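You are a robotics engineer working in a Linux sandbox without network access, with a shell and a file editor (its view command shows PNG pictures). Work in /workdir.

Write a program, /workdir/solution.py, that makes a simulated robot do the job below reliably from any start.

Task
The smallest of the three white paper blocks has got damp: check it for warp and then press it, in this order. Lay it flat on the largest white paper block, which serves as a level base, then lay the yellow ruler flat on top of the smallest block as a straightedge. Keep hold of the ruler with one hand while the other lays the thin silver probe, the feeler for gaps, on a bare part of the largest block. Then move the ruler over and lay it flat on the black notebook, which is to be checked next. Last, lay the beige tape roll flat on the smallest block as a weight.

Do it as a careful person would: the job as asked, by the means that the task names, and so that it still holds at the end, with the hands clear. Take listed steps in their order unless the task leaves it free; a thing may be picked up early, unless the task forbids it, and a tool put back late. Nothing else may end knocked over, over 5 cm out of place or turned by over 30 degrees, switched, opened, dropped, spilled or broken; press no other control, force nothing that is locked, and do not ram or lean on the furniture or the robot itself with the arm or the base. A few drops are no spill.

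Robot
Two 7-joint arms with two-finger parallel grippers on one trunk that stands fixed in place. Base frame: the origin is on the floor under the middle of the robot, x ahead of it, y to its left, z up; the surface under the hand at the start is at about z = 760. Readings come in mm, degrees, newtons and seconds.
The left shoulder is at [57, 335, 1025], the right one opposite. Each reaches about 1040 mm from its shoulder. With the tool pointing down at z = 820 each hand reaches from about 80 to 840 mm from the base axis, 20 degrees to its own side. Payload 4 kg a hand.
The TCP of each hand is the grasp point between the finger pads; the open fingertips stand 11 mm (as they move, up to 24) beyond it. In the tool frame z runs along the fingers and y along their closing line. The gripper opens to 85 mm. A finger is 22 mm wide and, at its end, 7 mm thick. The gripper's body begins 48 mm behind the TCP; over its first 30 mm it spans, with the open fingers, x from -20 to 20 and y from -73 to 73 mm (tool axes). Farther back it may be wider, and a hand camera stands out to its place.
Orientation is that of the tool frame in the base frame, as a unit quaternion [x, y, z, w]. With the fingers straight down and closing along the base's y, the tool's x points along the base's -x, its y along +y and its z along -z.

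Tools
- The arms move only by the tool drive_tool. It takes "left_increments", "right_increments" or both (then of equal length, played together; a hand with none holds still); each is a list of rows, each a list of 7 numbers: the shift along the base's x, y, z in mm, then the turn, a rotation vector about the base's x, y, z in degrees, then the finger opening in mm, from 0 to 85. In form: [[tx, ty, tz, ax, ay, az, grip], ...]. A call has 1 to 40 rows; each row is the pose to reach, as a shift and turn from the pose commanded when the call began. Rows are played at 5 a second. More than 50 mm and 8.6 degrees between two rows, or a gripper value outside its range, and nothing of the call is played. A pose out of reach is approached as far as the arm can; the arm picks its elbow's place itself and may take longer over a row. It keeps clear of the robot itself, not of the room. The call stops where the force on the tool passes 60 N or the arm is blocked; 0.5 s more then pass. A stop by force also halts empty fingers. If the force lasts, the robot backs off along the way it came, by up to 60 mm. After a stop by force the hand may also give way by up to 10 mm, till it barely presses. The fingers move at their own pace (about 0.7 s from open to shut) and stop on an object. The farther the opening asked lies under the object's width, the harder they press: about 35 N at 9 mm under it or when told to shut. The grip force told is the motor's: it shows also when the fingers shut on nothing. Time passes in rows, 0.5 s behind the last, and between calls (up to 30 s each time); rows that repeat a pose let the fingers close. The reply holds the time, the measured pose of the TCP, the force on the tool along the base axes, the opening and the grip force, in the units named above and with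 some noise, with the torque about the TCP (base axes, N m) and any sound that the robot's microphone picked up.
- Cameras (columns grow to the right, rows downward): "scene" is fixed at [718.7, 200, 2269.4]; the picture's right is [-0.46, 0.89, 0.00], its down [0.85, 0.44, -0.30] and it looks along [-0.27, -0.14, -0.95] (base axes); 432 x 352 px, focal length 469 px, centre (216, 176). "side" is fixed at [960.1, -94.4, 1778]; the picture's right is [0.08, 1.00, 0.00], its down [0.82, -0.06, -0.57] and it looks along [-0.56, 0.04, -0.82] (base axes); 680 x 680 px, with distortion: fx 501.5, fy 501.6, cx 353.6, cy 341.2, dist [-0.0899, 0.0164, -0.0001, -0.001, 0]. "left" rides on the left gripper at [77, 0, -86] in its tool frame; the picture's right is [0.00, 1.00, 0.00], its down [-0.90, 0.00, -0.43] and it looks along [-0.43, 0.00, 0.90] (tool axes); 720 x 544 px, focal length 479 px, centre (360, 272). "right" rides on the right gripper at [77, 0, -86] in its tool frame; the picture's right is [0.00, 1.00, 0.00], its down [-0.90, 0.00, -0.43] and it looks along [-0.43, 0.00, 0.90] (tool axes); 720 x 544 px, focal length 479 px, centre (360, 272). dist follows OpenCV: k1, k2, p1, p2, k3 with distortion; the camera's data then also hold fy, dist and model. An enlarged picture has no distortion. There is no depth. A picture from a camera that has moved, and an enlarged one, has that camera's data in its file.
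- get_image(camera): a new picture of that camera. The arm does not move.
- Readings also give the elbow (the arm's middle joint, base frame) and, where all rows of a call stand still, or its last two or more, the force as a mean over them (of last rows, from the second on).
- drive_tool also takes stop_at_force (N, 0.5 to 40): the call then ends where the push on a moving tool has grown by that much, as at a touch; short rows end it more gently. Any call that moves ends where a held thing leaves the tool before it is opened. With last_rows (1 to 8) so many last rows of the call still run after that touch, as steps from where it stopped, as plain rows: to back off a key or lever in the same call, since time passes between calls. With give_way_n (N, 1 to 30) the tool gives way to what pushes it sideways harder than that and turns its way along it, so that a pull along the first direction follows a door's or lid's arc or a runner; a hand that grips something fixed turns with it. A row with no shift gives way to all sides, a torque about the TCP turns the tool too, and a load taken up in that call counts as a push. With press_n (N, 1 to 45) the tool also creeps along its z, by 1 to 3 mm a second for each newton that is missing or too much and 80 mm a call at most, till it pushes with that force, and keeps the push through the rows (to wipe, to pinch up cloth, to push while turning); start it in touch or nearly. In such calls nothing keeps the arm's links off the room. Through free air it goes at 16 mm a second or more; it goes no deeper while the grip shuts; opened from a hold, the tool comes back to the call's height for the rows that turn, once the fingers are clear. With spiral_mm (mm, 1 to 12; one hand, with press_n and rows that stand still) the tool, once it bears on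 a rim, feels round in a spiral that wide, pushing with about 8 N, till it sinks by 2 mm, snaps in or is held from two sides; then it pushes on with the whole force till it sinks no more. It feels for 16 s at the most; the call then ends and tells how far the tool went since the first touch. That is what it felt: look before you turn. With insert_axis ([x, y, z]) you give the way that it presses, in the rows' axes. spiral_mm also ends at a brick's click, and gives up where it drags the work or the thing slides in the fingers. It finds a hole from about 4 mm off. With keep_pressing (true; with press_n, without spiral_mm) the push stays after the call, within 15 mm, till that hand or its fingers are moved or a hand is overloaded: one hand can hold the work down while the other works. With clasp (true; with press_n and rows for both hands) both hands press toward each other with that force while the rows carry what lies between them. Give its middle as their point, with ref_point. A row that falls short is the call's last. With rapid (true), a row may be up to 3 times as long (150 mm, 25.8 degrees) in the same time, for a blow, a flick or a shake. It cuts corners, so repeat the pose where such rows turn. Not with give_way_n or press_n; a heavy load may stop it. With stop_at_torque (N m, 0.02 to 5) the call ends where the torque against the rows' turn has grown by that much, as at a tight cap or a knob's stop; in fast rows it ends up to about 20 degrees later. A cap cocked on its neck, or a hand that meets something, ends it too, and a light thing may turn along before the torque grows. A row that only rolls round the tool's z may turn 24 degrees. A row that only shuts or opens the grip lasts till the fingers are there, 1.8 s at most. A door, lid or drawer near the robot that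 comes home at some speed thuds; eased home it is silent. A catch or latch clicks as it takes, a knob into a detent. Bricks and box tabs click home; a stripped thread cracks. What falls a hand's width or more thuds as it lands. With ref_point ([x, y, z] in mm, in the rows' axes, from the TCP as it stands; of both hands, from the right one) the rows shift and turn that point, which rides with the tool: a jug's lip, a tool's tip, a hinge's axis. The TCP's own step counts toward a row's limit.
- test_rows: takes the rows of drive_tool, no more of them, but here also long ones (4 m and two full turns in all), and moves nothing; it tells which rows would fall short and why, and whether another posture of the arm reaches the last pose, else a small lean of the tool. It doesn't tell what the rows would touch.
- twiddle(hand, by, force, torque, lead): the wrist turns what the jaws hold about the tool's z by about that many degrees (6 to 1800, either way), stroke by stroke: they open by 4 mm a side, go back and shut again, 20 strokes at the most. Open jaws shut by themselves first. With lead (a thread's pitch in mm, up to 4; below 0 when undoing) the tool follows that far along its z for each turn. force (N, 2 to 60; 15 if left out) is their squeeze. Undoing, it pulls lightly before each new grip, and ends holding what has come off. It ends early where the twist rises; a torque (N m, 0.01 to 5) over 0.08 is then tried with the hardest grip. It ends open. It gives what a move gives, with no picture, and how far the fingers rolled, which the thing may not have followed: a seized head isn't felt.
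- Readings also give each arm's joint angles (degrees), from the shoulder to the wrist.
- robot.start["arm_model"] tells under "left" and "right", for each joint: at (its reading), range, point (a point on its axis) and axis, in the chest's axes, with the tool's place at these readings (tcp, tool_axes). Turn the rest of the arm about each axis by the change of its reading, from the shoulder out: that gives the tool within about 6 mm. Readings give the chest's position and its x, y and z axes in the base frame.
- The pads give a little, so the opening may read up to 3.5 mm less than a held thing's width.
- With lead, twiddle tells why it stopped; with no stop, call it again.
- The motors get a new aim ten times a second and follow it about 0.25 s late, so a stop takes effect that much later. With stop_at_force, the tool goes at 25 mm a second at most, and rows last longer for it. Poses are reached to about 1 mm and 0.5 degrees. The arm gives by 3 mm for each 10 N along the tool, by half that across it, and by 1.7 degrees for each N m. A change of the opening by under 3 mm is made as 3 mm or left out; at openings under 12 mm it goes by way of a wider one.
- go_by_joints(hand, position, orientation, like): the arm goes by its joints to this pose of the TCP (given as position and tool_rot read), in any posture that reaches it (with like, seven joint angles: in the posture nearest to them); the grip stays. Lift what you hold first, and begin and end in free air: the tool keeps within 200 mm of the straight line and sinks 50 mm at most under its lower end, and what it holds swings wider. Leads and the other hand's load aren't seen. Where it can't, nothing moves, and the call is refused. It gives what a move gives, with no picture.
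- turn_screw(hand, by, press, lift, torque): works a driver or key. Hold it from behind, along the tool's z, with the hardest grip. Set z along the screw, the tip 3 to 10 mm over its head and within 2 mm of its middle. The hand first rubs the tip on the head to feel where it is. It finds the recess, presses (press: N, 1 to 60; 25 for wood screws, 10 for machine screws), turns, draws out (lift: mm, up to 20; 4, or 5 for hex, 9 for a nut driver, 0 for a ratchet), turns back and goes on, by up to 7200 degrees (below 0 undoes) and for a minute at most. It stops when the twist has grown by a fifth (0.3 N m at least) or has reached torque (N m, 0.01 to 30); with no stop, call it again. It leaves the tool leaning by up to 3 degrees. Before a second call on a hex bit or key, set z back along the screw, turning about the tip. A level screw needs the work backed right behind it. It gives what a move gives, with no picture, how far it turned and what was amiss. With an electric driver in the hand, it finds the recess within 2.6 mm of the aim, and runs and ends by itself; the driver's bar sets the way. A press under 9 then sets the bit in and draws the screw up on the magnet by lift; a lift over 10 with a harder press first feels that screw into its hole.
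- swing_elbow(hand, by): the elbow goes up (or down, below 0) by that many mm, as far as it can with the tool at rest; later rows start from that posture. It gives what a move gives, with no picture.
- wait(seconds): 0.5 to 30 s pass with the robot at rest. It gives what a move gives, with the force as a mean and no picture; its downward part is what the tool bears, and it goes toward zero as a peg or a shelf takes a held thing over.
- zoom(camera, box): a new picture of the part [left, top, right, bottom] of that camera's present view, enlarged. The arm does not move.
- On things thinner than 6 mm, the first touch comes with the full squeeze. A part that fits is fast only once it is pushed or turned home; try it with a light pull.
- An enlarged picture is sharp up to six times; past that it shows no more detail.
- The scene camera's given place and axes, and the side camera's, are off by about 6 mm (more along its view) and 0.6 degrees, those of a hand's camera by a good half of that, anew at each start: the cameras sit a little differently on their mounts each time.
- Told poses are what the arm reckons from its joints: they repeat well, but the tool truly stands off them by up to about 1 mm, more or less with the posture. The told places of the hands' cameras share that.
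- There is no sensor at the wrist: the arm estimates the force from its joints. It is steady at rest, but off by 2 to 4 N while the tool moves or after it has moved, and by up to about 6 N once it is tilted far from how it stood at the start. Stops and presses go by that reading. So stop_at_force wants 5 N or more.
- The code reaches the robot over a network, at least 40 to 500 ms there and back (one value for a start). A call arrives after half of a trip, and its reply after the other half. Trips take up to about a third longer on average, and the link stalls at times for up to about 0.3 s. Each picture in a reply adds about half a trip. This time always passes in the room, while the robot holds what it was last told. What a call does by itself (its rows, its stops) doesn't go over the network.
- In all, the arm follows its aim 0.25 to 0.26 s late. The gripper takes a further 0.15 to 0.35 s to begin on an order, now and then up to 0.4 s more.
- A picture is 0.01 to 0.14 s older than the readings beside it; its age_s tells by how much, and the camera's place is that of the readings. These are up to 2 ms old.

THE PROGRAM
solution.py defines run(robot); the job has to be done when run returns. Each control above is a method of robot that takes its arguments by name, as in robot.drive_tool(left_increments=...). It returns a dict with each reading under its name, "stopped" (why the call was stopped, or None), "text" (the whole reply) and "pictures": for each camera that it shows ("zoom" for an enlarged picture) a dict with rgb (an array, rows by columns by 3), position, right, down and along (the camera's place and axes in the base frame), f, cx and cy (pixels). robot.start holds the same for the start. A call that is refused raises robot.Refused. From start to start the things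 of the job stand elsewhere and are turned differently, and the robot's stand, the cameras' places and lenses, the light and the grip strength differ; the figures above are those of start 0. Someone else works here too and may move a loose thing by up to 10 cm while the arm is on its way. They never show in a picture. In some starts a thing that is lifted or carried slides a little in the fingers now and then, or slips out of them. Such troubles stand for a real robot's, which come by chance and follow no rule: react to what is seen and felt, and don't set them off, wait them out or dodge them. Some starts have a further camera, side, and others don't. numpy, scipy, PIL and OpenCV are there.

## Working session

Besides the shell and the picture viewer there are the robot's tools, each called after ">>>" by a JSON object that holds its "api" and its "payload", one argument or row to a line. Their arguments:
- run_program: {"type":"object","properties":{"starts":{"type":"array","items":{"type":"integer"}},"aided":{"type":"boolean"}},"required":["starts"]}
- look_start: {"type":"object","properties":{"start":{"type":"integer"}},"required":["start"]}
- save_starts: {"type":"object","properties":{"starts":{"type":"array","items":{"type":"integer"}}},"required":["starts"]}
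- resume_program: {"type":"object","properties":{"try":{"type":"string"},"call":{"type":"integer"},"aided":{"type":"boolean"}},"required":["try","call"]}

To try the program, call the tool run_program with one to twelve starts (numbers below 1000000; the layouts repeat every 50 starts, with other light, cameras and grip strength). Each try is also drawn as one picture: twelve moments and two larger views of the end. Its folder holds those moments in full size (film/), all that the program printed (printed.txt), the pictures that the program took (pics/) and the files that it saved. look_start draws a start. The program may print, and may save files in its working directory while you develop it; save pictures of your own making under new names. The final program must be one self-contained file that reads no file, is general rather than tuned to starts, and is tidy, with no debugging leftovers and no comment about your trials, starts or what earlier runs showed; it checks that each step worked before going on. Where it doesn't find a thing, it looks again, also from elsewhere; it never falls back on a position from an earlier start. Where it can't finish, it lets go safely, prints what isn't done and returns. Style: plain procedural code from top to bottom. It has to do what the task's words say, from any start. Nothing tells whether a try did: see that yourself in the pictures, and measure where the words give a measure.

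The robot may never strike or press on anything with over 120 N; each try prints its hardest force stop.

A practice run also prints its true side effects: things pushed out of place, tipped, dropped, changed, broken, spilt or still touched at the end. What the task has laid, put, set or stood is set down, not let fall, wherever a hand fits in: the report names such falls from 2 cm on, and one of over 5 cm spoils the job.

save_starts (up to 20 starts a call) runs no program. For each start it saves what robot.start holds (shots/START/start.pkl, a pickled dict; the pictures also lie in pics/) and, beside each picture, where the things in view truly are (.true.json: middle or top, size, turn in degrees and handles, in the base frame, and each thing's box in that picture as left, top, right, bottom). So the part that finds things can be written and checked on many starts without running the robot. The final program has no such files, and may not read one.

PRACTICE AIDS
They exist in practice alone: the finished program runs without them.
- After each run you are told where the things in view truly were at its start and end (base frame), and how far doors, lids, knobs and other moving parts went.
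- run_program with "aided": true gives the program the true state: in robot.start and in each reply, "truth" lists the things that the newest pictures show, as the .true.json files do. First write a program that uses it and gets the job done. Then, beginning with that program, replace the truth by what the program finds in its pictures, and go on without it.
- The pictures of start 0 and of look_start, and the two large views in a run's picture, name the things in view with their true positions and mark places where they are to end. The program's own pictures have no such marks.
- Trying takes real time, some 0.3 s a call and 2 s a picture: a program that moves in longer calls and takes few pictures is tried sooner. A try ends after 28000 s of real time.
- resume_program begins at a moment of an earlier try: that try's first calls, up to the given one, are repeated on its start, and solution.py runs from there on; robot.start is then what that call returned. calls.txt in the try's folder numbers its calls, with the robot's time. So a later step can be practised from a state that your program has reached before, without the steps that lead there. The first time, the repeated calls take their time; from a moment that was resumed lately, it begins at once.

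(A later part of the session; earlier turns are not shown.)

```bash
cd /workdir && d=$(ls -d runs/034*); echo $d; sed -n 22,60p $d/log.txt | grep -v "view " | cut -c1-250
```

```text
runs/034_start32
   grip small block mid [0. 0.] turn 0.0 open None free 32.6
try_clasp
    13 t80.2 try_clasp |l [449.3, -88.1, 850.2] y51 F[-0.5, -2.8, -1.1] g0.0 j48 |r [594.3, -204.4, 849.8] y-130 F[2.3, 0.4, -0.7] g0.0 j29 
   confirm small block True [521.9, -146.7, 140.6, 760.0] ERR [-1.1, 0.3, -0.4, 0.0] cpu 0.1 seen 1.00 agree 1.00 worst 1.00 pin 1 at [522.0, -147.0, 141.0, 760.0]
    16 t82.0 try_clasp |l [450.8, -87.8, 811.8] y51 F[-0.4, -2.6, 0.8] g0.0 j45 |r [592.4, -205.5, 812.1] y-129 F[2.7, 1.0, -0.1] g0.0 j30 
    17 t84.4 try_clasp |l [451.7, -88.8, 786.8] y51 F[-0.6, -1.3, -0.6] g0.0 j42 |r [593.4, -205.4, 786.7] y-129 F[2.0, 0.4, -1.0] g0.0 j30 
   confirm small block True [521.6, -146.7, 140.7, 760.0] ERR [-1.4, 0.3, -0.3, 0.0] cpu 0.1 seen 0.45 agree 1.00 worst 1.00 pin 1 at [522.0, -147.0, 141.0, 760.0]
    20 t88.5 clasp_move |l [457.7, -95.5, 787.4] y50 F[-18.2, 13.4, 8.1] g0.0 j45 |r [588.3, -204.9, 790.5] y-130 F[17.3, -12.8, -0.8] g0.0 j28 
        >> postcard block [524.0, -150.0, 766.0] 140.0 tilt 1
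    21 t91.1 clasp_move |l [457.7, -95.0, 811.7] y50 F[-17.3, 12.9, -3.4] g0.0 j48 |r [588.3, -204.1, 822.9] y-130 F[18.3, -14.0, -0.7] g0.0 j28 
        >> postcard block [524.0, -150.0, 795.0] 140.0 tilt 4
  -> try_clasp True
    22 t98.0 clasp_move |l [467.7, 216.5, 817.8] y1 F[0.4, 21.1, -1.4] g0.0 j127 |r [470.5, 49.3, 814.7] y-181 F[2.7, -23.3, -1.1] g0.0 j-40 
        >> postcard block [470.0, 133.0, 793.0] 91.0 tilt 1
    23 t99.2 clasp_move |l [474.1, 219.0, 817.4] y0 F[-2.0, 19.8, 0.3] g0.0 j128 |r [476.3, 51.3, 814.5] y-181 F[2.8, -22.5, -1.7] g0.0 j-40 
        >> postcard block [476.0, 135.0, 793.0] 90.0 tilt 1
   confirm large block True [478.8, 100.9, 90.1, 760.0] ERR [-1.2, 0.9, 0.1, 0.0] cpu 0.1 seen 0.10 agree 1.00 worst 1.00 pin 0 at [479.0, 101.0, 90.0, 760.0]
    26 t101.7 clasp_move |l [474.3, 218.7, 804.0] y0 F[-0.3, 22.9, 1.6] g0.0 j127 |r [476.0, 51.6, 800.4] y-181 F[1.7, -23.3, -0.3] g0.0 j-40 
        >> postcard block [476.0, 135.0, 779.0] 90.0 tilt 1
    27 t103.5 unclasp |l [472.9, 227.5, 812.2] y-1 F[-0.8, -1.2, 1.5] g0.0 j131 |r [474.5, 44.1, 813.0] y-180 F[1.5, 1.2, -0.9] g0.0 j-37 
        >> postcard block [474.0, 135.0, 775.0] 90.0 tilt 0
    28 t104.8 unclasp |l [472.9, 227.7, 849.1] y-1 F[-0.7, -2.2, -0.7] g0.0 j133 |r [474.5, 44.1, 848.4] y-180 F[1.9, 1.0, -0.4] g0.0 j-38 
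    29 t105.6 lay_small_block |l [472.7, 227.6, 847.2] y-1 F[-1.3, -3.4, 0.7] g0.0 j133 |r [474.2, 44.0, 847.6] y-180 F[1.9, 0.8, -0.6] g0.0 j-38 
    30 t108.4 park |l [441.0, 459.2, 979.3] y45 F[-1.9, -1.1, -0.4] g0.0 j124 
locate right large block small block
    31 t112.3 locate |r [461.6, 71.9, 950.3] y-71 F[2.6, 1.1, -0.3] g85.1 j49 
    32 t116.2 locate |r [449.8, 97.3, 1054.2] y37 F[1.4, -0.3, 0.1] g85.1 j148 
   confirm large block True [479.6, 99.8, 90.0, 760.0] ERR [-0.4, -0.2, 0.0, 0.0] cpu 0.0 seen 0.91 agree 1.00 worst 1.00 pin 1 at [480.0, 100.0, 90.0, 760.0]
   confirm small block True [474.3, 135.1, -270.3, 770.0] ERR [0.3, 0.1, -0.3, 0.0] cpu 0.0 seen 1.00 agree 1.00 worst 0.99 pin 1 at [474.0, 135.0, -270.0, 770.0]
    34 t117.4 park |l [440.0, 460.1, 980.4] y45 F[-0.6, -0.5, -0.2] g0.0 j124 
pick_up right probe
   grip probe mid [0. 0.] turn 0.0 open 24.5 free 32.0
```

```bash
cd /workdir && ls && cat build.sh && wc -l src/*.py && ls runs 2>/dev/null | tail -5
```

```text
__pycache__
base.py
build.sh
buildx.sh
common.py
dev.py
dist.py
old
pics
q.py
runs
shots
slide.py
solution.py
src
start0
summ.py
t_bundle.py
t_cal.py
t_cal2.py
t_cal3.py
t_cal4.py
t_cal5.py
t_cand.py
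t_conf.py
t_dbg.py
t_key.py
t_key2.py
t_mat.py
t_nb.py
t_nb2.py
t_one.py
t_pick.py
t_pp.py
t_pp2.py
t_probe.py
t_probe2.py
t_probe3.py
t_show.py
t_side.py
t_survey.py
t_tmp.py
v
vv.py
#!/bin/bash
# build.sh final|log|inject|drop|...
cd /workdir/src
cat a_head.py b_sight.py c_find.py d_look.py e_job.py > ../solution.py
[ "$1" != final ] && cat h_log.py >> ../solution.py
[ -f h_$1.py ] && [ "$1" != log ] && cat h_$1.py >> ../solution.py
python3 -m py_compile ../solution.py && wc -l ../solution.py
  332 src/a_head.py
  165 src/b_sight.py
  281 src/c_find.py
   81 src/d_look.py
  542 src/e_job.py
   17 src/h_drop.py
   12 src/h_inject.py
   78 src/h_log.py
   16 src/h_slip.py
   11 src/h_trough.py
   16 src/h_truth.py
   29 src/x_exp.py
 1580 total
030_start32
031_start32
032_start32
033_start0
034_start32
```

```bash
cd /workdir && cat src/a_head.py src/e_job.py
```

```text
"""Check the small paper block for warp, then press it under the tape roll.

Lengths are in mm and angles in degrees, in the base frame. A thing's place is
[x, y, heading of its long side, height of its underside]. A hand's pose is
(TCP position, yaw, lean): yaw is the way its camera faces, and lean tips the
tool about that direction.
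"""
from types import SimpleNamespace

import cv2
import numpy as np
from scipy.optimize import least_squares, linprog
from scipy.spatial.transform import Rotation

TABLE = 760.0
SIDE = {"left": 1, "right": -1}
SHOULDER = {"left": np.array([57.0, 335.0, 1025.0]), "right": np.array([57.0, -335.0, 1025.0])}
ARM_SPAN = (245.0, 725.0)    # shoulder to wrist, nearly folded and nearly stretched
ARM_POSTURE = [-10.0, 25.0, -45.0, 85.0, 20.0, 80.0, 140.0]      # elbow up and out, wrist unwound
HAND_LENGTH = 309.0      # wrist to TCP
OPEN = 85.0

# Length, width and height. The probe's are those of its handle.
SIZE = {
    "large block": (260.0, 180.0, 10.0),
    "small block": (150.0, 105.0, 10.0),
    "notebook": (210.0, 149.0, 12.5),
    "ruler": (312.0, 34.0, 3.0),
    "probe": (96.0, 6.5, 6.5),
    "tape": (112.0, 112.0, 25.0),
}
NEEDLE = 44.0            # the probe's thin end, ahead of its handle
TAPE_WALL = 18.0
SPIRAL = 7.0             # how far the notebook's rings stand out
FLAT = ("large block", "notebook", "small block")
RESTS_ON = {"large block": (), "notebook": (), "small block": FLAT[:2], "tape": FLAT,
            "ruler": (*FLAT, "tape"), "probe": (*FLAT, "tape")}
SLACK = {"notebook": 4.0, "tape": 2.5, "probe": 2.3, "ruler": 2.5}      # how far a ragged or raised rim may stray
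STRAY = 130.0            # how far from its last place a thing is sought at first
CAMERA_PLAY = 2.0        # how far one view may be off against the others

HOVER = TABLE + 65.0     # fingertip height for the last look at a thing
CARRY = TABLE + 36.0     # fingertip height with a load: just over all that lies about
CLASP_CARRY = CARRY - 4.0
TAPE_CARRY = CARRY + 12.0        # the roll may slide down in the fingers
LOOKOUT = 430.0          # camera height over the table for a wide view
DESK_MARGIN = 55.0       # how far inside the mat a load stays, lest it slip and reach the floor
END_GRIP = 45.0          # a grip farther than this from the middle is no longer over the base
CLASP_LEAN = 15.0
CLASP_FORCE = 22.0
TRIES = 12

MAP_BOX = (150.0, 850.0, -780.0, 860.0)      # x from, x to, y from, y to


# ---------------------------------------------------------------- geometry

def heading(angle):
    return np.array([np.cos(np.radians(angle)), np.sin(np.radians(angle))])


def bearing(vector):
    return np.degrees(np.arctan2(vector[1], vector[0]))


def wrap(angle, period=360.0):
    return (angle + period / 2) % period - period / 2


def to_base(place, points):
    """Points given along and across a thing, as base x and y."""
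    return place[:2] + np.asarray(points) @ np.array([heading(place[2]), heading(place[2] + 90)])


def to_thing(place, points):
    return (np.asarray(points) - place[:2]) @ np.array([heading(place[2]), heading(place[2] + 90)]).T


def at_height(points, z):
    points = np.asarray(points, float)
    return np.concatenate([points, np.broadcast_to(z, points.shape[:-1])[..., None]], axis=-1)


def patch(u_from, u_to, v_from, v_to, step=4.0):
    """Points that cover a rectangle, its rim included."""
    u = np.linspace(u_from, u_to, int(abs(u_to - u_from) / step) + 2)
    v = np.linspace(v_from, v_to, int(abs(v_to - v_from) / step) + 2)
    return np.stack(np.meshgrid(u, v), axis=-1).reshape(-1, 2)


def footprint(name, grow=0.0):
    """The corners of a thing's outer outline, in its own axes."""
    u, v = SIZE[name][0] / 2 + grow, SIZE[name][1] / 2 + grow
    if name == "tape":
        return u * heading(np.arange(0, 360, 10)).T
    ahead = u + (NEEDLE if name == "probe" else 0.0)
    return np.array([[-u, -v], [ahead, -v], [ahead, v], [-u, v]])


def solid(name, place, grow=0.0):
    """The corners of a thing's body in the base frame."""
    corners = to_base(place, footprint(name, grow))
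    return np.vstack([at_height(corners, place[3]), at_height(corners, place[3] + SIZE[name][2])])


def depth_in(job, points, name):
    """How far each point lies inside a thing's outline; under zero it is outside."""
    length, width, _ = SIZE[name]
    u, v = np.abs(to_thing(job.places[name], points)).T
    return length / 2 - np.hypot(u, v) if name == "tape" else np.minimum(length / 2 - u, width / 2 - v)


def top_of(job, name):
    return job.places[name][3] + SIZE[name][2]


def support_under(job, name, place):
    """The height of the middle of a thing's underside, as it rests flat or askew on the table and on other things."""
    length, width, _ = SIZE[name]
    points = footprint(name) if name == "tape" else patch(-length / 2, length / 2, -width / 2, width / 2, step=6.0)
    heights = np.full(len(points), TABLE)
    for other in (set(RESTS_ON[name]) & set(job.places)) - set(job.held.values()):
        over = depth_in(job, to_base(place, points), other) > 3.0
        heights[over] = np.maximum(heights[over], top_of(job, other))
    if np.ptp(heights) == 0.0:
        return heights[0]
    return linprog([0.0, 0.0, 1.0], -at_height(points, 1.0), -heights, bounds=(None, None)).fun


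def tip_length(gap):
    """How far the fingertips stand beyond the TCP at this opening."""
    return np.interp(gap, [0, 12, 25, 40, 55, 70, 85], [23.9, 24.2, 23.8, 22.3, 19.9, 16.2, 10.8])


def grip_width(name):
    return TAPE_WALL if name == "tape" else SIZE[name][1]


def attitude(yaw, lean=0.0):
    return Rotation.from_euler("ZXY", [yaw, lean, 180.0], degrees=True)


def easy_yaw(hand, point, yaw, period=180.0):
    """The least turned yaw of this direction that keeps the wrist off its end stop."""
    limit = bearing(point[:2] - SHOULDER[hand][:2]) - 20.0 * SIDE[hand]
    return limit + SIDE[hand] * ((SIDE[hand] * (yaw - limit)) % period)


def in_reach(hand, pose):
    wrist = pose[0] - attitude(pose[1], pose[2]).apply([0.0, 0.0, HAND_LENGTH])
    return ARM_SPAN[0] < np.linalg.norm(wrist - SHOULDER[hand]) < ARM_SPAN[1]


# ------------------------------------------------------------------ motion

def position(job, hand):
    return np.array(job.now[hand + "_position"], float)


def rotation(job, hand):
    return Rotation.from_quat(job.now[hand + "_tool_rot"])


def facing(job, hand):
    return bearing(rotation(job, hand).apply([-1.0, 0.0, 0.0]))


def gap(job, hand):
    return job.now[hand + "_finger_gap"]


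def fingertips(job, hand):
    return position(job, hand) + rotation(job, hand).apply([0.0, 0.0, tip_length(gap(job, hand))])


def tip_height(job, hand):
    return fingertips(job, hand)[2]


def take_load(job, hand, name):
    """Note how a thing sits in the hand, so that its place can follow the hand."""
    place, tips = job.places[name], fingertips(job, hand)
    frame = np.array([*tips[:2], job.yaw[hand]])
    job.held[hand], job.leniency[name] = name, 0
    job.seat[hand] = np.array([*to_thing(frame, place[:2]), wrap(place[2] - frame[2]), place[3] - tips[2]])


def drop_load(job, hand):
    """Note that the load has left the hand and lies on what is under it."""
    name, job.held[hand] = job.held[hand], None
    job.places[name][3] = support_under(job, name, job.places[name])


def carry_level(job, hand):
    """The fingertips' height at which the hand, with its load if it has one, clears the things on the table."""
    name = job.held[hand]
    return (TAPE_CARRY if name == "tape" else CARRY) - (job.seat[hand][3] if name else 0.0)


def drive(job, rows, **options):
    """Play rows, and keep up with each wrist's whole turns and each load's place."""
    increments = {hand + "_increments": np.round(hand_rows, 3).tolist() for hand, hand_rows in rows.items()}
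    job.now = job.robot.drive_tool(**increments, **options)
    for hand in rows:
        job.yaw[hand] += wrap(facing(job, hand) - job.yaw[hand])
        if job.held[hand]:
            tips, seat = fingertips(job, hand), job.seat[hand]
            middle = to_base(np.array([*tips[:2], job.yaw[hand]]), seat[:2])
            job.places[job.held[hand]] = np.array([*middle, job.yaw[hand] + seat[2], tips[2] + seat[3]])
    return job.now["stopped"]


def row_to(job, hand, point, yaw, lean):
    turn = (attitude(yaw, lean) * rotation(job, hand).inv()).as_rotvec(degrees=True)
    return [*(point - position(job, hand)), *turn, job.grip[hand]]


def lean_of(job, hand):
    upright = Rotation.from_euler("z", -job.yaw[hand], degrees=True) * rotation(job, hand)
    return bearing(upright.apply([0.0, 1.0, 0.0])[1:])


def move(job, goals, step=45.0, **options):
    """Take each hand straight to its pose. False if one was stopped or fell short."""
    starts = {hand: np.array([*position(job, hand), job.yaw[hand], lean_of(job, hand)]) for hand in goals}
    ways = {hand: np.array([*point, yaw, lean]) - starts[hand] for hand, (point, yaw, lean) in goals.items()}
    count = max(max(1.0, np.linalg.norm(way[:3]) / step, np.linalg.norm(way[3:]) / 7.0) for way in ways.values())
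    shares = np.linspace(0.0, 1.0, int(np.ceil(count)) + 1)[1:]
    for part in np.array_split(shares, int(np.ceil(len(shares) / 22))):
        poses = {hand: starts[hand] + np.outer(part, ways[hand]) for hand in goals}
        rows = {hand: [row_to(job, hand, pose[:3], pose[3], pose[4]) for pose in poses[hand]] for hand in goals}
        if drive(job, rows, **options):
            return False
        for hand in goals:
            if np.linalg.norm(position(job, hand) - poses[hand][-1, :3]) > 4.0 or abs(job.yaw[hand] - poses[hand][-1, 3]) > 1.5:
                return False
    return True


def at_level(job, hand, z):
    """The hand's present pose with its fingertips at this height."""
    return position(job, hand) + [0.0, 0.0, z - tip_height(job, hand)], job.yaw[hand], lean_of(job, hand)


def unwind(job, hand):
    """Bring an empty hand's arm into its usual posture, high over its own side of the desk."""
    point, yaw = np.array([450.0, 330.0 * SIDE[hand], TABLE + 300.0]), 20.0 * SIDE[hand]
    move(job, {hand: at_level(job, hand, max(tip_height(job, hand), TABLE + 160.0))})
    try:
        job.now = job.robot.go_by_joints(hand=hand, position=point.tolist(),
                                         orientation=attitude(yaw).as_quat().tolist(), like=ARM_POSTURE)
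        job.yaw[hand] = facing(job, hand)
    except job.robot.Refused:
        print(f"The {hand} arm has no way to its usual posture from here.")


def travel(job, goals):
    """Move through free air, rising first from among the things on the table. False if it did not get there."""
    loads = [job.held[hand] for hand in goals]
    for _ in range(2):
        low = {hand: at_level(job, hand, carry_level(job, hand)) for hand in goals
               if tip_height(job, hand) < carry_level(job, hand) - 4.0}
        if (not low or move(job, low, step=12.0)) and move(job, goals, step=25.0 if any(loads) else 45.0):
            return True
        if [holds(job, hand) for hand in goals] != loads:
            break
        for hand in goals:
            if not job.held[hand] and not -150.0 < job.now[hand + "_joint angles"][6] < 173.0:
                unwind(job, hand)
    return False


def set_grip(job, hand, opening):
    job.grip[hand] = opening
    drive(job, {hand: [[0, 0, 0, 0, 0, 0, opening]] * 2})


def touch_down(job, hand, surface):
    """Lower the hand till it is felt to bear on something. Returns the fingertips' height."""
    goal = {hand: at_level(job, hand, TABLE - 6.0)}
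    load, stopped_at = job.held[hand], np.inf
    while not move(job, goal, step=3.0, stop_at_force=6.0) and holds(job, hand) == load:
        height = tip_height(job, hand)
        if height < surface + 1.5 or height > stopped_at - 1.0:
            break
        stopped_at = height
    return tip_height(job, hand)


def clasp_holds(job):
    """Whether both hands press, and stand the small block's span apart."""
    apart = position(job, "left") - position(job, "right")
    forces = np.array(job.now["left_contact_force"]) - job.now["right_contact_force"]
    return forces @ apart / np.linalg.norm(apart) > 10.0 and 10.0 < np.linalg.norm(apart) - job.clasp_span < 30.0


def pinch_holds(job, hand):
    """Whether the fingers stand the load's width apart. A tape roll that is taken askew seems thicker."""
    name = job.held[hand]
    return -4.0 < gap(job, hand) - grip_width(name) < (9.0 if name == "tape" else 4.0)


def holds(job, hand):
    """The name of what the hand still holds, if anything."""
    name = job.held[hand]
    if name and not (clasp_holds(job) if name == "small block" else pinch_holds(job, hand)):
        print(f"The {name} is not in the {hand} hand.")
        job.leniency[name] += 2
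        drop_load(job, hand)
    return job.held[hand]


def let_go(job, hand, height=HOVER + 20.0):
    """Open a little where the load rests, and lift the fingers straight off it."""
    if job.held[hand]:
        drop_load(job, hand)
    set_grip(job, hand, min(OPEN, gap(job, hand) + 12.0))
    move(job, {hand: at_level(job, hand, height)}, step=15.0)


def park(job, hand):
    """Take a hand out to its own side: high when empty, low over a clear spot of the desk with a load."""
    if holds(job, hand):
        room, here = room_around(job, job.held[hand], TABLE), job.places[job.held[hand]][:2]
        spots = [over_desk(job, spot) for spot in patch(420.0, 600.0, 380.0 * SIDE[hand], 500.0 * SIDE[hand], step=30.0)]
        spot = max(spots, key=lambda point: min(clearance(room, point), 60.0) - np.linalg.norm(point - here) / 8)
        travel(job, {hand: carry_pose(job, hand, spot, easy_yaw(hand, spot, job.yaw[hand]))})
        return
    spot = np.array([440.0, 460.0 * SIDE[hand]])
    if SIDE[hand] * position(job, hand)[1] < 250.0 and tip_height(job, hand) < HOVER - 10.0:
        travel(job, {hand: (at_height((spot + position(job, hand)[:2]) / 2, HOVER + 20.0), job.yaw[hand], 0.0)})
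    travel(job, {hand: (at_height(spot, TABLE + 220.0), 45.0 * SIDE[hand], 0.0)})


# -------------------------------------------------------- choosing the grips

def pinch(name, along, aside, opening, turn=0.0):
    """A one-handed grip: its middle and yaw in the thing's axes, and the room that the fingers need."""
    fingers = np.vstack([patch(-12, 12, opening / 2, opening / 2 + 13), patch(-12, 12, -opening / 2 - 13, -opening / 2)])
    middle = to_base(np.array([0.0, 0.0, turn]), [along, aside])
    return SimpleNamespace(middle=middle, turn=turn, opening=opening, cost=0.0,
                           fingers=to_base(np.array([*middle, turn]), fingers))


def grips_on(name):
    """All the ways to take a thing, each with a cost for being off balance or a tight fit."""
    length, width, _ = SIZE[name]
    grips = []
    if name == "small block":
        for turn, half in ((0.0, length / 2), (90.0, width / 2)):
            for aside in (0.0, -12.0, 12.0):
                grip = SimpleNamespace(middle=aside * heading(turn + 90), turn=turn, half=half, cost=abs(aside) / 4)
< truncated lines 353-524 >
...er the load, if there is one, on to whatever is under it, and let go."""
    if holds(job, hand):
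        touch_down(job, hand, TABLE)
        holds(job, hand)
        let_go(job, hand)


def held_by_end(job, hand):
    return abs(job.seat[hand][0]) > END_GRIP


def lower_on(job, hand, base):
    """Lower the load till it rests on the base. A ruler held by its end would tip unfelt, so that goes by height."""
    expected = top_of(job, base) - job.seat[hand][3]
    if held_by_end(job, hand):
        return move(job, {hand: at_level(job, hand, expected)}, step=3.0, stop_at_force=15.0)
    sag = 22.0 if job.held[hand] == "tape" else 5.0
    return -5.0 < touch_down(job, hand, expected) - expected < sag


def lay_on(job, hand, base, plan):
    """Carry the load to where plan says on the base and lower it till it rests, keeping the grip.

    False if either hand lost its load on the way, or if this one had to set it down to go and look for the base.
    """
    name, loads = job.held[hand], list(job.held.values())
    for _ in range(3):
        arrived = travel(job, {hand: plan(job)})
        if [holds(job, other) for other in SIDE] != loads:
            return False
        if still_there(job, base, hand):
            rests = arrived and travel(job, {hand: plan(job)}) and lower_on(job, hand, base)
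            if [holds(job, other) for other in SIDE] != loads:
                return False
            if rests and still_there(job, base, hand):
                return True
        print(f"The {base} is not under the {name} as it should be.")
        if not (base == "notebook" and find_under_load(job, hand, base)):
            break
    set_down(job, hand)
    park(job, "right" if hand == "left" else "left")
    if base == "small block":
        locate(job, hand, "large block")
    find(job, hand, base)
    return False


# ---------------------------------------------------------- where things go

def probe_spot(job, way):
    return job.places["large block"][:2] + (SIZE["large block"][0] / 2 - 32.0) * heading(way)


def small_block_goal(job, grip):
    """Place for the small block: square on the large one, at the end that leaves the other to the right hand."""
    large = job.places["large block"]
    axis = 80.0 + wrap(large[2] - 80.0, 180.0)
    if not in_reach("right", (at_height(probe_spot(job, axis + 180.0), CARRY), 0.0, 0.0)):
        axis += 180.0
    line = 92.0 + wrap(axis - 92.0, 90.0)
    lengthwise = abs(wrap(line - grip.turn - axis, 180.0)) < 45.0
    return np.array([*(large[:2] + (40.0 if lengthwise else 50.0) * heading(axis)), line - grip.turn])


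def bare_end(job):
    """The direction from the small block to the roomier end of the large one."""
    large = job.places["large block"]
    return large[2] + (180.0 if to_thing(large, job.places["small block"][:2])[0] > 0.0 else 0.0)


def ruler_on_block(job):
    """Across the small block, far enough from the probe's spot to leave room for the other hand."""
    way, middle = bare_end(job), job.places["small block"][:2]
    point = middle - np.clip(142.0 - np.linalg.norm(middle - probe_spot(job, way)), 6.0, 25.0) * heading(way)
    return carry_pose(job, "left", point, easy_yaw("left", point, way + 90.0))


def probe_on_block(job):
    """Across the large block's bare end, with the right hand leaning away from the left one."""
    way = bare_end(job)
    point = probe_spot(job, way)
    yaw = easy_yaw("right", point, way + 90.0)
    point = point - NEEDLE / 2 * heading(yaw + job.seat["right"][2])
    poses = [carry_pose(job, "right", point, yaw, lean * np.sign(wrap(yaw - way))) for lean in (10.0, 5.0, 0.0)]
    return next((pose for pose in poses if in_reach("right", pose)), poses[-1])


def ruler_on_notebook(job):
    """Along the notebook, off its spiral, and with the ends clear of the things around it."""
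    notebook = job.places["notebook"]
    room = room_around(job, "notebook", top_of(job, "notebook"))
    length, width, _ = SIZE["ruler"]
    body = patch(-length / 2, length / 2, -width / 2, width / 2)
    choices = []
    for turn in (0.0, -10.0, 10.0, -20.0, 20.0):
        for along in (0.0, -12.0, 12.0, -24.0, 24.0):
            place = np.array([*to_base(notebook, [along, 0.0]), notebook[2] + turn])
            choices.append((min(clearance(room, to_base(place, body)), 15.0) - abs(turn) / 4 - abs(along) / 4, *place))
    point, yaw = np.array(max(choices)[1:3]), max(choices)[3]
    return carry_pose(job, "left", point, easy_yaw("left", point, yaw))


def tape_on_block(job):
    point = job.places["small block"][:2]
    return carry_pose(job, "right", point, easy_yaw("right", point, job.yaw["right"], 360.0))


# --------------------------------------------------- carrying in both hands

def clasp_move(job, shift, turn=0.0, step=10.0, settle=2):
    """Shift and turn the small block, which the hands press between them."""
    count = int(np.clip(np.ceil(max(np.linalg.norm(shift) / step, abs(turn) / 2.5)), 1, 40 - settle))
    shares = [0.5 - 0.5 * np.cos(np.pi * min(1.0, (row + 1) / count)) for row in range(count + settle)]
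    rows = [[*(share * np.asarray(shift)), 0.0, 0.0, share * turn, 0.0] for share in shares]
    middle = (position(job, "left") - position(job, "right")) / 2
    drive(job, {"left": rows, "right": rows}, clasp=True, press_n=CLASP_FORCE, ref_point=middle.tolist())


def clasp_is_up(job):
    """Whether the hands hold the small block high enough to carry it over the other things."""
    return holds(job, "right") and job.places["small block"][3] > CLASP_CARRY - 12.0


def unclasp(job):
    """Set the small block down if it is still held, ease both hands off sideways and lift them."""
    if holds(job, "right"):
        place = job.places["small block"]
        clasp_move(job, [0.0, 0.0, support_under(job, "small block", place) - place[3]], step=3.0)
        drop_load(job, "right")
    way = heading(bearing(position(job, "left") - position(job, "right")))
    steps = ((4, 0), (8, 0), (12, 1), (16, 2), (20, 4), (24, 7))
    drive(job, {hand: [[*(side * out * way), up, 0, 0, 0, 0] for out, up in steps] for hand, side in SIDE.items()})
    move(job, {hand: at_level(job, hand, HOVER) for hand in SIDE}, step=15.0)


def try_clasp(job, grip):
    """Bring the shut hands down on two sides of the small block, press it between them and lift it."""
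    job.grip.update(left=0.0, right=0.0)
    if not travel(job, clasp_poses(job.places["small block"], grip, 5.0, HOVER)):
        return False
    if not still_there(job, "small block", "left", "right"):
        return False
    place = job.places["small block"]
    move(job, clasp_poses(place, grip, 4.0, place[3] + 28.0), step=15.0)
    beside = clasp_poses(place, grip, 4.0, place[3] + 1.5)
    for _ in range(3):
        if move(job, beside, step=3.0, stop_at_force=7.0):
            break
    if any(position(job, hand)[2] > pose[0][2] + 2.0 for hand, pose in beside.items()):
        print("A hand met something beside the small block.")
        note_snag(job, "small block", grip)
        return False
    if not still_there(job, "small block", "left", "right"):
        return False
    job.clasp_span = 2 * grip.half
    clasp_move(job, np.zeros(3), settle=14)
    take_load(job, "right", "small block")
    if holds(job, "right"):
        clasp_move(job, [0.0, 0.0, CLASP_CARRY - job.places["small block"][3]], step=4.0)
    if clasp_is_up(job):
        return True
    unclasp(job)
    return False


def carry_to_large_block(job, grip):
    """Bring the clasped block over its place, and see that the large block is still under it."""
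    seen = False
    for _ in range(2 * TRIES):
        goal, place = small_block_goal(job, grip), job.places["small block"]
        shift, turn = goal[:2] - place[:2], wrap(goal[2] - place[2], 180.0)
        if np.linalg.norm(shift) > 4.0 or abs(turn) > 2.5:
            clasp_move(job, at_height(shift, 0.0), turn)
            seen = seen and np.linalg.norm(shift) < 20.0
        elif seen:
            return
        else:
            seen = still_there(job, "large block", "left", "right")
            if not seen and not find_under_load(job, "right", "large block"):
                return
        if not clasp_is_up(job):
            return


# ---------------------------------------------------------------- the steps

def small_block_is_laid(job, bare=0.0):
    """Whether it lies wholly on the large block, and leaves so long an end of that bare."""
    corners = to_base(job.places["small block"], footprint("small block"))
    along = to_thing(job.places["large block"], corners)[:, 0]
    return (depth_in(job, corners, "large block").min() > 1.0
            and SIZE["large block"][0] / 2 - min(along.max(), -along.min()) > bare)


def probe_is_laid(job):
    points = to_base(job.places["probe"], patch(-SIZE["probe"][0] / 2, SIZE["probe"][0] / 2 + NEEDLE, 0.0, 0.0))
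    return depth_in(job, points, "large block").min() > 0.0 and depth_in(job, points, "small block").max() < -6.0


def ruler_is_laid(job):
    return np.linalg.norm(job.places["ruler"][:2] - job.places["notebook"][:2]) < 45.0


def tape_is_laid(job):
    return np.linalg.norm(job.places["tape"][:2] - job.places["small block"][:2]) < 20.0


def lay_small_block(job):
    """The block is wider than a gripper opens, so both hands carry it between them."""
    job.snags = []
    for misses in range(TRIES):
        if small_block_is_laid(job, bare=75.0):
            return
        grip = choose_grip(job, "right", "small block")
        clasped = try_clasp(job, grip)
        if clasped:
            carry_to_large_block(job, grip)
            unclasp(job)
        elif misses:
            rule_out(job, "small block", grip)
        travel(job, {hand: at_level(job, hand, HOVER) for hand in SIDE})
        park(job, "left")
        if clasped:
            locate(job, "right", "large block", "small block")
        else:
            find(job, "right", "small block")
    raise RuntimeError("the small block could not be laid on the large one")


def hold_ruler_on_block(job, regrip):
    """Lay the ruler on the small block and keep it pressed there.

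    A ruler that may sit askew in the fingers is let lie flat first, and one held by its end is left to be taken anew.
    """
    if not lay_on(job, "left", "small block", ruler_on_block):
        return False
    if held_by_end(job, "left"):
        let_go(job, "left")
        return False
    if regrip:
        drop_load(job, "left")
        set_grip(job, "left", grip_width("ruler") + 8.0)
        surface = touch_down(job, "left", top_of(job, "small block"))
        shut_on(job, "left", "ruler", surface)
    drive(job, {"left": [[0, 0, -3.0, 0, 0, 0, job.grip["left"]]]})
    return holds(job, "left") == "ruler"


def release_probe(job):
    """Let the probe go and see where it lies. Silver on white is faint, so a second look may be needed."""
    let_go(job, "right", CARRY + 6.0)
    if not still_there(job, "probe", "right"):
        job.leniency["probe"] += 1
        move(job, {"right": at_level(job, "right", HOVER)}, step=15.0)
        if not still_there(job, "probe", "right"):
            return False
    return probe_is_laid(job)


def check_for_warp(job):
    """Hold the ruler on the small block with the left hand while the right one lays the probe."""
    ruler_picks = 0
    for _ in range(TRIES):
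        if not holds(job, "right"):
            park(job, "left")
            pick_up(job, "right", "probe")
        park(job, "right")
        if not holds(job, "left"):
            pick_up(job, "left", "ruler")
            ruler_picks += 1
        if not (holds(job, "right") and hold_ruler_on_block(job, regrip=ruler_picks > 1)):
            continue
        if holds(job, "right") and lay_on(job, "right", "large block", probe_on_block) and holds(job, "left"):
            laid = release_probe(job) and holds(job, "left")
            park(job, "right")
            if laid:
                return
        elif not holds(job, "right"):
            park(job, "right")
    raise RuntimeError("the probe could not be laid while the ruler was held")


def move_onto(job, hand, name, base, plan, is_laid):
    """Lay a thing on a base, let go, and see that it lies there."""
    for _ in range(TRIES):
        if not holds(job, hand):
            pick_up(job, hand, name)
        if not lay_on(job, hand, base, plan):
            continue
        let_go(job, hand)
        locate(job, hand, base, name)
        if is_laid(job):
            park(job, hand)
            return
    raise RuntimeError(f"the {name} could not be laid on the {base}")


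def give_up(job):
    """Set down whatever is held where it is, and take the hands away."""
    try:
        if holds(job, "right") == "small block":
            unclasp(job)
        for hand in SIDE:
            set_down(job, hand)
        for hand in SIDE:
            park(job, hand)
    except job.robot.Refused as reason:
        print(f"The hands stay where they are: {reason}.")


def run(robot):
    job = SimpleNamespace(
        robot=robot, now=robot.start, places={}, hunch={}, leniency=dict.fromkeys(SIZE, 0), seat={}, clasp_span=0.0,
        clutter=np.ones(grid(MAP_BOX, 1.0).shape[:2], np.uint8), mat=None, safe_spots=None, snags=[],
        mount={hand: np.zeros(6) for hand in SIDE}, grip=dict.fromkeys(SIDE, OPEN), held=dict.fromkeys(SIDE))
    job.yaw = {hand: facing(job, hand) for hand in SIDE}
    steps = ["lay the small block on the large one", "hold the ruler on it and lay the probe",
             "lay the ruler on the notebook", "lay the tape on the small block"]
    done = 0
    try:
        for hand in SIDE:
            if job.now[hand + "_joint angles"][6] < 0.0:
                unwind(job, hand)
        views = survey(job, list(SIDE))
        outline_desk(job, views)
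        calibrate(job, views)
        missing = [name for name in SIZE if not recognise(job, name, views)]
        update_map(job, views)
        for name in missing:
            hand = "left" if job.hunch[name][1] > 0.0 else "right"
            find(job, hand, name)
            park(job, hand)

        for _ in range(3):
            done = 0
            lay_small_block(job)
            done = 1
            check_for_warp(job)
            done = 2
            move_onto(job, "left", "ruler", "notebook", ruler_on_notebook, ruler_is_laid)
            locate(job, "right", "large block", "small block", "probe")
            if small_block_is_laid(job) and probe_is_laid(job):
                break
        else:
            raise RuntimeError("the small block or the probe does not stay on the large block")
        done = 3
        move_onto(job, "right", "tape", "small block", tape_on_block, tape_is_laid)
        print("Done.")
    except (RuntimeError, robot.Refused) as reason:
        print(f"Stopped: {reason}. Not done: {'; '.join(steps[done:])}.")
        give_up(job)
```

```bash
cd /workdir && ./build.sh log && cat src/h_log.py && sed -n 1,175p src/e_job.py
```

```text
1479 ../solution.py

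# ======== development harness ========
import pickle, sys, time, builtins, traceback
DEV={'truth':{}, 'n':0, 'views':[], 'calls':[], 'last':{}}
TNAME={'large block':'large paper block','small block':'postcard block','notebook':'notebook','ruler':'ruler','probe':'stirring probe','tape':'masking tape'}
_log=open('log.txt','w')
def log(*a):
    builtins.print(*a,file=_log,flush=True)
def print(*a):
    log('PRINT',*a); builtins.print(*a)
def tplace(name,t):
    yaw=t['yaw']+(90 if name=='notebook' else 0); c=np.array(t['centre'][:2],float)
    if name=='probe': c=c-22*heading(yaw)
    return np.array([*c,yaw,t['centre'][2]-{'large block':5,'small block':5,'notebook':6,'ruler':1.4,'probe':3.6,'tape':12.4}[name]])
def _truth(r):
    for t in r.get('truth') or []:
        if t['name'] in TNAME.values():
            o=DEV['truth'].get(t['name'])
            if o and (np.linalg.norm(np.array(o['centre'])-t['centre'])>1.5 or abs(o['tilt']-t['tilt'])>1 or abs(wrap(o['yaw']-t['yaw']))>1.5):
                log('        >>',t['name'],t['centre'],t['yaw'],'tilt',t['tilt'])
            DEV['truth'][t['name']]=t
_drive=drive
def drive(job,rows,**o):
    s=_drive(job,rows,**o); r=job.now; DEV['n']+=1
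    who=[f.name for f in traceback.extract_stack()[:-1] if f.name not in('move','travel','drive','w')][-1]
    log(f"    {DEV['n']} t{r['time']} {who}",*[f"|{h[0]} {r[h+'_position']} y{job.yaw[h]:.0f} F{r[h+'_contact_force']} g{r[h+'_finger_gap']}" +f" j{r[h+'_joint angles'][6]:.0f}" for h in rows],
        (s or '').replace('the force on the tool changed by as much as was asked','touch').split('; the commanded')[0], *[l for l in r['text'].splitlines() if any(k in l for k in ('short','sound','heard','thud'))])
    _truth(r); return s
_take=take_view
def take_view(job,hand):
    g=job.robot.get_image; box={}
    class P:
        def get_image(self,**k): box['r']=g(**k); return box['r']
    rb=job.robot; job.robot=P()
    try: v=_take(job,hand)
    finally: job.robot=rb
    DEV['n']+=1; _truth(box['r']); p=box['r']['pictures'][hand]
    who=[f.name for f in traceback.extract_stack()[:-1] if f.name not in('w','<listcomp>')][-3:]
    rec=dict(hand=hand,pic={k:(cv2.imencode('.png',np.asarray(x))[1] if k=='rgb' else x) for k,x in p.items()},now={k:x for k,x in job.now.items() if k not in('pictures','truth','text')},
             held=dict(job.held),truth=dict(DEV['truth']),who=who,places={k:x.copy() for k,x in job.places.items()},subject=DEV.get('subject'),mount=job.mount[hand].copy())
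    v.index=len(DEV['views']); DEV['views'].append(rec); log('    view',v.index,hand,who[-1],DEV.get('subject'))
    return v
_fp=fit_place; FITS=[]
def fit_place(*a):
    f=_fp(*a); FITS.append(f); return f
def _fitinfo(job,n,views,fn):
    f=max(FITS,key=lambda fit: fit.agree ** 2 * min(fit.seen, 0.8)) if FITS else None; FITS.clear()
    return '' if f is None else f'seen {f.seen:.2f} agree {f.agree:.2f} worst {f.worst:.2f} pin {int(f.pinned)} at {np.round(f.place).tolist()}'
DEV['fit']=_fitinfo
def _wrap(fn):
    f=globals()[fn]
    def w(job,*a,**k):
        names=[x for x in a if isinstance(x,str) and x in SIZE]
        if names: DEV['subject']=names[0]
        quiet=fn in('confirm','recognise','choose_grip','still_there')
        if not quiet: log(fn,*[x for x in a if isinstance(x,str)])
        if fn in('confirm','recognise'): FITS.clear()
        before={n:p.copy() for n,p in job.places.items()}; t0=time.process_time(); r=f(job,*a,**k)
        if fn in('confirm','recognise','recognise_all'):
            for n in (names or SIZE):
                t=DEV['truth'].get(TNAME[n]); p=job.places.get(n)
                e=None if t is None or p is None else p-tplace(n,t)
                if e is not None: e[2]=0 if n=='tape' else wrap(e[2],360 if n=='probe' else 180)
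                log('  ',fn,n,bool(r) if names else n in r,None if p is None else np.round(p,1).tolist(),'ERR',None if e is None else np.round(e,1).tolist(),f'cpu {time.process_time()-t0:.1f}',DEV['fit'](job,n,a[1],fn))
            DEV['calls'].append(dict(fn=fn,name=names[0],views=[v.index for v in a[1]],before=before,ok=r,args=a[2:],kw=k,truth=dict(DEV['truth'])))
        elif fn=='calibrate': pickle.dump((job.mount,job.mat),open('cal.pkl','wb')); log('   mounts',np.round(job.mount['left'],1),np.round(job.mount['right'],1),f'cpu {time.process_time()-t0:.1f}')
        elif fn=='choose_grip':
            log('   grip',names[0],'mid',np.round(r.middle,1),'turn',r.turn,'open',getattr(r,'opening',None),'free',round(float(clearance(room_around(job,names[0],job.places[names[0]][3]),to_base(job.places[names[0]],r.fingers))),1))
        elif fn in('try_pinch','try_clasp','lay_on','slide_free'): log('  ->',fn,r)
        return r
    globals()[fn]=w
for _f in 'survey calibrate find find_under_load unwind locate still_there confirm recognise choose_grip slide_free try_pinch pick_up lay_on try_clasp move_onto give_up'.split(): _wrap(_f)
_run=run
def run(robot):
    _truth(robot.start); DEV['t0']=dict(DEV['truth'])
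    try: _run(robot)
    finally:
        pickle.dump(DEV['views'],open('views.pkl','wb')); pickle.dump(DEV['calls'],open('calls.pkl','wb'))


# -------------------------------------------------------- choosing the grips

def pinch(name, along, aside, opening, turn=0.0):
    """A one-handed grip: its middle and yaw in the thing's axes, and the room that the fingers need."""
    fingers = np.vstack([patch(-12, 12, opening / 2, opening / 2 + 13), patch(-12, 12, -opening / 2 - 13, -opening / 2)])
    middle = to_base(np.array([0.0, 0.0, turn]), [along, aside])
    return SimpleNamespace(middle=middle, turn=turn, opening=opening, cost=0.0,
                           fingers=to_base(np.array([*middle, turn]), fingers))


def grips_on(name):
    """All the ways to take a thing, each with a cost for being off balance or a tight fit."""
    length, width, _ = SIZE[name]
    grips = []
    if name == "small block":
        for turn, half in ((0.0, length / 2), (90.0, width / 2)):
            for aside in (0.0, -12.0, 12.0):
                grip = SimpleNamespace(middle=aside * heading(turn + 90), turn=turn, half=half, cost=abs(aside) / 4)
                fingers = np.vstack([patch(half + 4, half + 26, -12, 12), patch(-half - 26, -half - 4, -12, 12)])
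                grip.fingers = to_base(np.array([*grip.middle, turn]), fingers)
                grips.append(grip)
    elif name == "tape":
        for turn in np.arange(0.0, 360.0, 20.0):
            grips.append(pinch(name, 0.0, (width - TAPE_WALL) / 2, TAPE_WALL + 18.0, turn))
    else:
        ample = 9.0 if name == "probe" else 6.0
        ends = np.arange(60.0, length / 2 - 12.0, 20.0)
        for along in (0.0, -12.0, 12.0, -24.0, 24.0, *ends, *-ends):
            off_balance = abs(along) / 8 if abs(along) < END_GRIP else 27.0 + abs(along) / 40
            for play, aside in ((ample, 0.0), (5.0, 0.0), (4.0, 0.0), (4.0, -1.5), (4.0, 1.5)):
                grips.append(pinch(name, along, aside, width + 2 * play))
                grips[-1].cost = off_balance + (ample - play) / 2 + abs(aside) / 2
    return grips


def pinch_pose(hand, place, grip, z):
    point = to_base(place, grip.middle)
    return at_height(point, z + tip_length(grip.opening)), easy_yaw(hand, point, place[2] + grip.turn), 0.0


def clasp_line(place, grip):
    """The direction from the right hand to the left one."""
    return 105.0 + wrap(place[2] + grip.turn - 105.0, 180.0)


def clasp_poses(place, grip, play, z):
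    """Both shut hands leaning in on a block, their tips so far off its sides and at height z."""
    line, poses = clasp_line(place, grip), {}
    for hand, side in SIDE.items():
        tips = to_base(place, grip.middle) + side * (grip.half + play) * heading(line)
        yaw = easy_yaw(hand, tips, line - 90.0)
        outward = side * np.sign(wrap(line - yaw))
        lean = -outward * CLASP_LEAN
        inner, outer = attitude(yaw, lean).apply([[0.0, -7.0 * outward, 24.0], [0.0, 7.0 * outward, 24.0]])
        poses[hand] = (at_height(tips - inner[:2], z - outer[2]), yaw, lean)
    return poses


def grip_merit(job, hand, name, place, grip, room):
    """Room for the fingers less the grip's cost; under zero the grip is a last resort."""
    free = clearance(room, to_base(place, grip.fingers))
    cost = grip.cost
    if name == "small block":
        line = clasp_line(place, grip)
        poses = [*clasp_poses(place, grip, 0.0, HOVER).items(), *clasp_poses(place, grip, 4.0, TABLE).items()]
        if not 45.0 < line < 150.0 or not all(in_reach(side, pose) for side, pose in poses):
            return -np.inf
        cost += abs(line - 100.0) / 15
    else:
        pose = pinch_pose(hand, place, grip, HOVER)
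        if not in_reach(hand, pose):
            return -np.inf
        if name == "tape":
            cost += abs(wrap(bearing(pose[0][:2] - place[:2]) + 130.0)) / 30
    return 20.0 + min(free, 8.0) - cost if free >= 1.0 else 3.0 * (free - 1.0) - cost / 2


def best_grip(job, hand, name, place, room):
    grips = grips_on(name)
    merits = [grip_merit(job, hand, name, place, grip, room) for grip in grips]
    return max(merits), grips[int(np.argmax(merits))]


def slide_free(job, hand, name, room):
    """Press a thing that is hemmed in with the shut fingertips, and slide it to where it can be taken."""
    place = job.places[name]
    length, width, _ = SIZE[name]
    body = to_base(place, patch(-length / 2, length / 2, -width / 2, width / 2, step=6.0))
    clutter = room_around(job, name, np.inf)
    limits = [(cells, min(margin, clearance(cells, body) - 1.0)) for cells, margin in ((room, 2.0), (clutter, 8.0))]
    choices = []
    for way in heading(place[2] + np.arange(0.0, 360.0, 30.0)).T:
        for distance in (8.0, 16.0, 24.0, 36.0, 48.0, 64.0, 80.0, 96.0, 112.0):
            shifted = place + [*(distance * way), 0.0, 0.0]
            if (any(clearance(cells, body + distance * way) < least for cells, least in limits)
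                    or clearance(job.mat, to_base(shifted, patch(-15, 15, -15, 15))) == 0):
                break
            choices.append((best_grip(job, hand, name, shifted, room)[0] - distance / 10, *(distance * way)))
    if not choices or max(choices)[0] < 0.0:
        return False
    shift = np.array(max(choices)[1:])
    job.grip[hand] = 0.0
    above = (at_height(place[:2], HOVER + tip_length(0.0)), easy_yaw(hand, place, place[2] + 90.0), 0.0)
    if travel(job, {hand: above}) and still_there(job, name, hand):
        if -7.0 < touch_down(job, hand, top_of(job, name)) - top_of(job, name) < 10.0:
            shares = [0.0, 0.0, 0.0, *np.linspace(0.0, 1.0, int(np.linalg.norm(shift) / 4) + 2)]
            drive(job, {hand: [[*(share * shift), 0, 0, 0, 0, 0] for share in shares]}, press_n=8.0)
            job.places[name] = place + [*shift, 0.0, 0.0]
        move(job, {hand: at_level(job, hand, HOVER)}, step=15.0)
    return True


def choose_grip(job, hand, name):
    """The best grip on a thing, after sliding it clear of its neighbours if need be."""
    for slides_left in (2, 1, 0):
        room = room_around(job, name, job.places[name][3])
        merit, grip = best_grip(job, hand, name, job.places[name], room)
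        if merit > 0.0 or name == "tape" or not slides_left or not slide_free(job, hand, name, room):
            break
        find(job, hand, name)
    if merit == -np.inf:
        raise RuntimeError(f"the {name} is out of reach")
    return grip


# ------------------------------------------------------ carrying in one hand

def shut_on(job, hand, name, surface):
    """Shut the fingers on a thing; on a thin one with their tips bearing lightly on the surface beside it."""
    level = surface + {"tape": 4.0, "probe": -1.0, "ruler": -3.0}[name]
    drive(job, {hand: [[0, 0, level + tip_length(grip_width(name)) - position(job, hand)[2], 0, 0, 0, job.grip[hand]]]})
    set_grip(job, hand, max(0.0, grip_width(name) - 12.0))
    take_load(job, hand, name)
    seat = job.seat[hand]
    seat[3] = surface - tip_height(job, hand)
    if name == "tape":
        seat[:2] = 0.0, np.sign(seat[1]) * (SIZE[name][1] - TAPE_WALL) / 2
    else:
        seat[1:3] = 0.0, 180.0 * np.round(seat[2] / 180.0)


def try_pinch(job, hand, name, grip):
    """Come down round a thing, feel for the surface, see that it is between the fingers, and lift it."""
    job.grip[hand] = grip.opening
    if not (travel(job, {hand: pinch_pose(hand, job.places[name], grip, HOVER)}) and still_there(job, name, hand)):
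        return False
    place = job.places[name]
    if not move(job, {hand: pinch_pose(hand, place, grip, max(CARRY, top_of(job, name) + 15.0))}, step=15.0):
        return False
    surface = touch_down(job, hand, place[3])
    if surface > place[3] + 2.5:
        print(f"The fingers met something beside the {name}.")
        note_snag(job, name, grip)
        return False
    if not still_there(job, name, hand):
        return False
    shut_on(job, hand, name, surface)
    if holds(job, hand):
        move(job, {hand: at_level(job, hand, carry_level(job, hand))}, step=8.0)
    return holds(job, hand) == name


def pick_up(job, hand, name):
    """Take a thing in one hand. It is sought anew after a fall or a miss, and after two misses its neighbours too."""
    job.snags = []
    for misses in range(TRIES):
        for other in RESTS_ON[name]:
            if misses % 3 == 2 and depth_in(job, job.places[name][:2], other) > -STRAY:
                locate(job, hand, other)
        if misses or job.leniency[name]:
            find(job, hand, name)
        grip = choose_grip(job, hand, name)
        if try_pinch(job, hand, name, grip):
```

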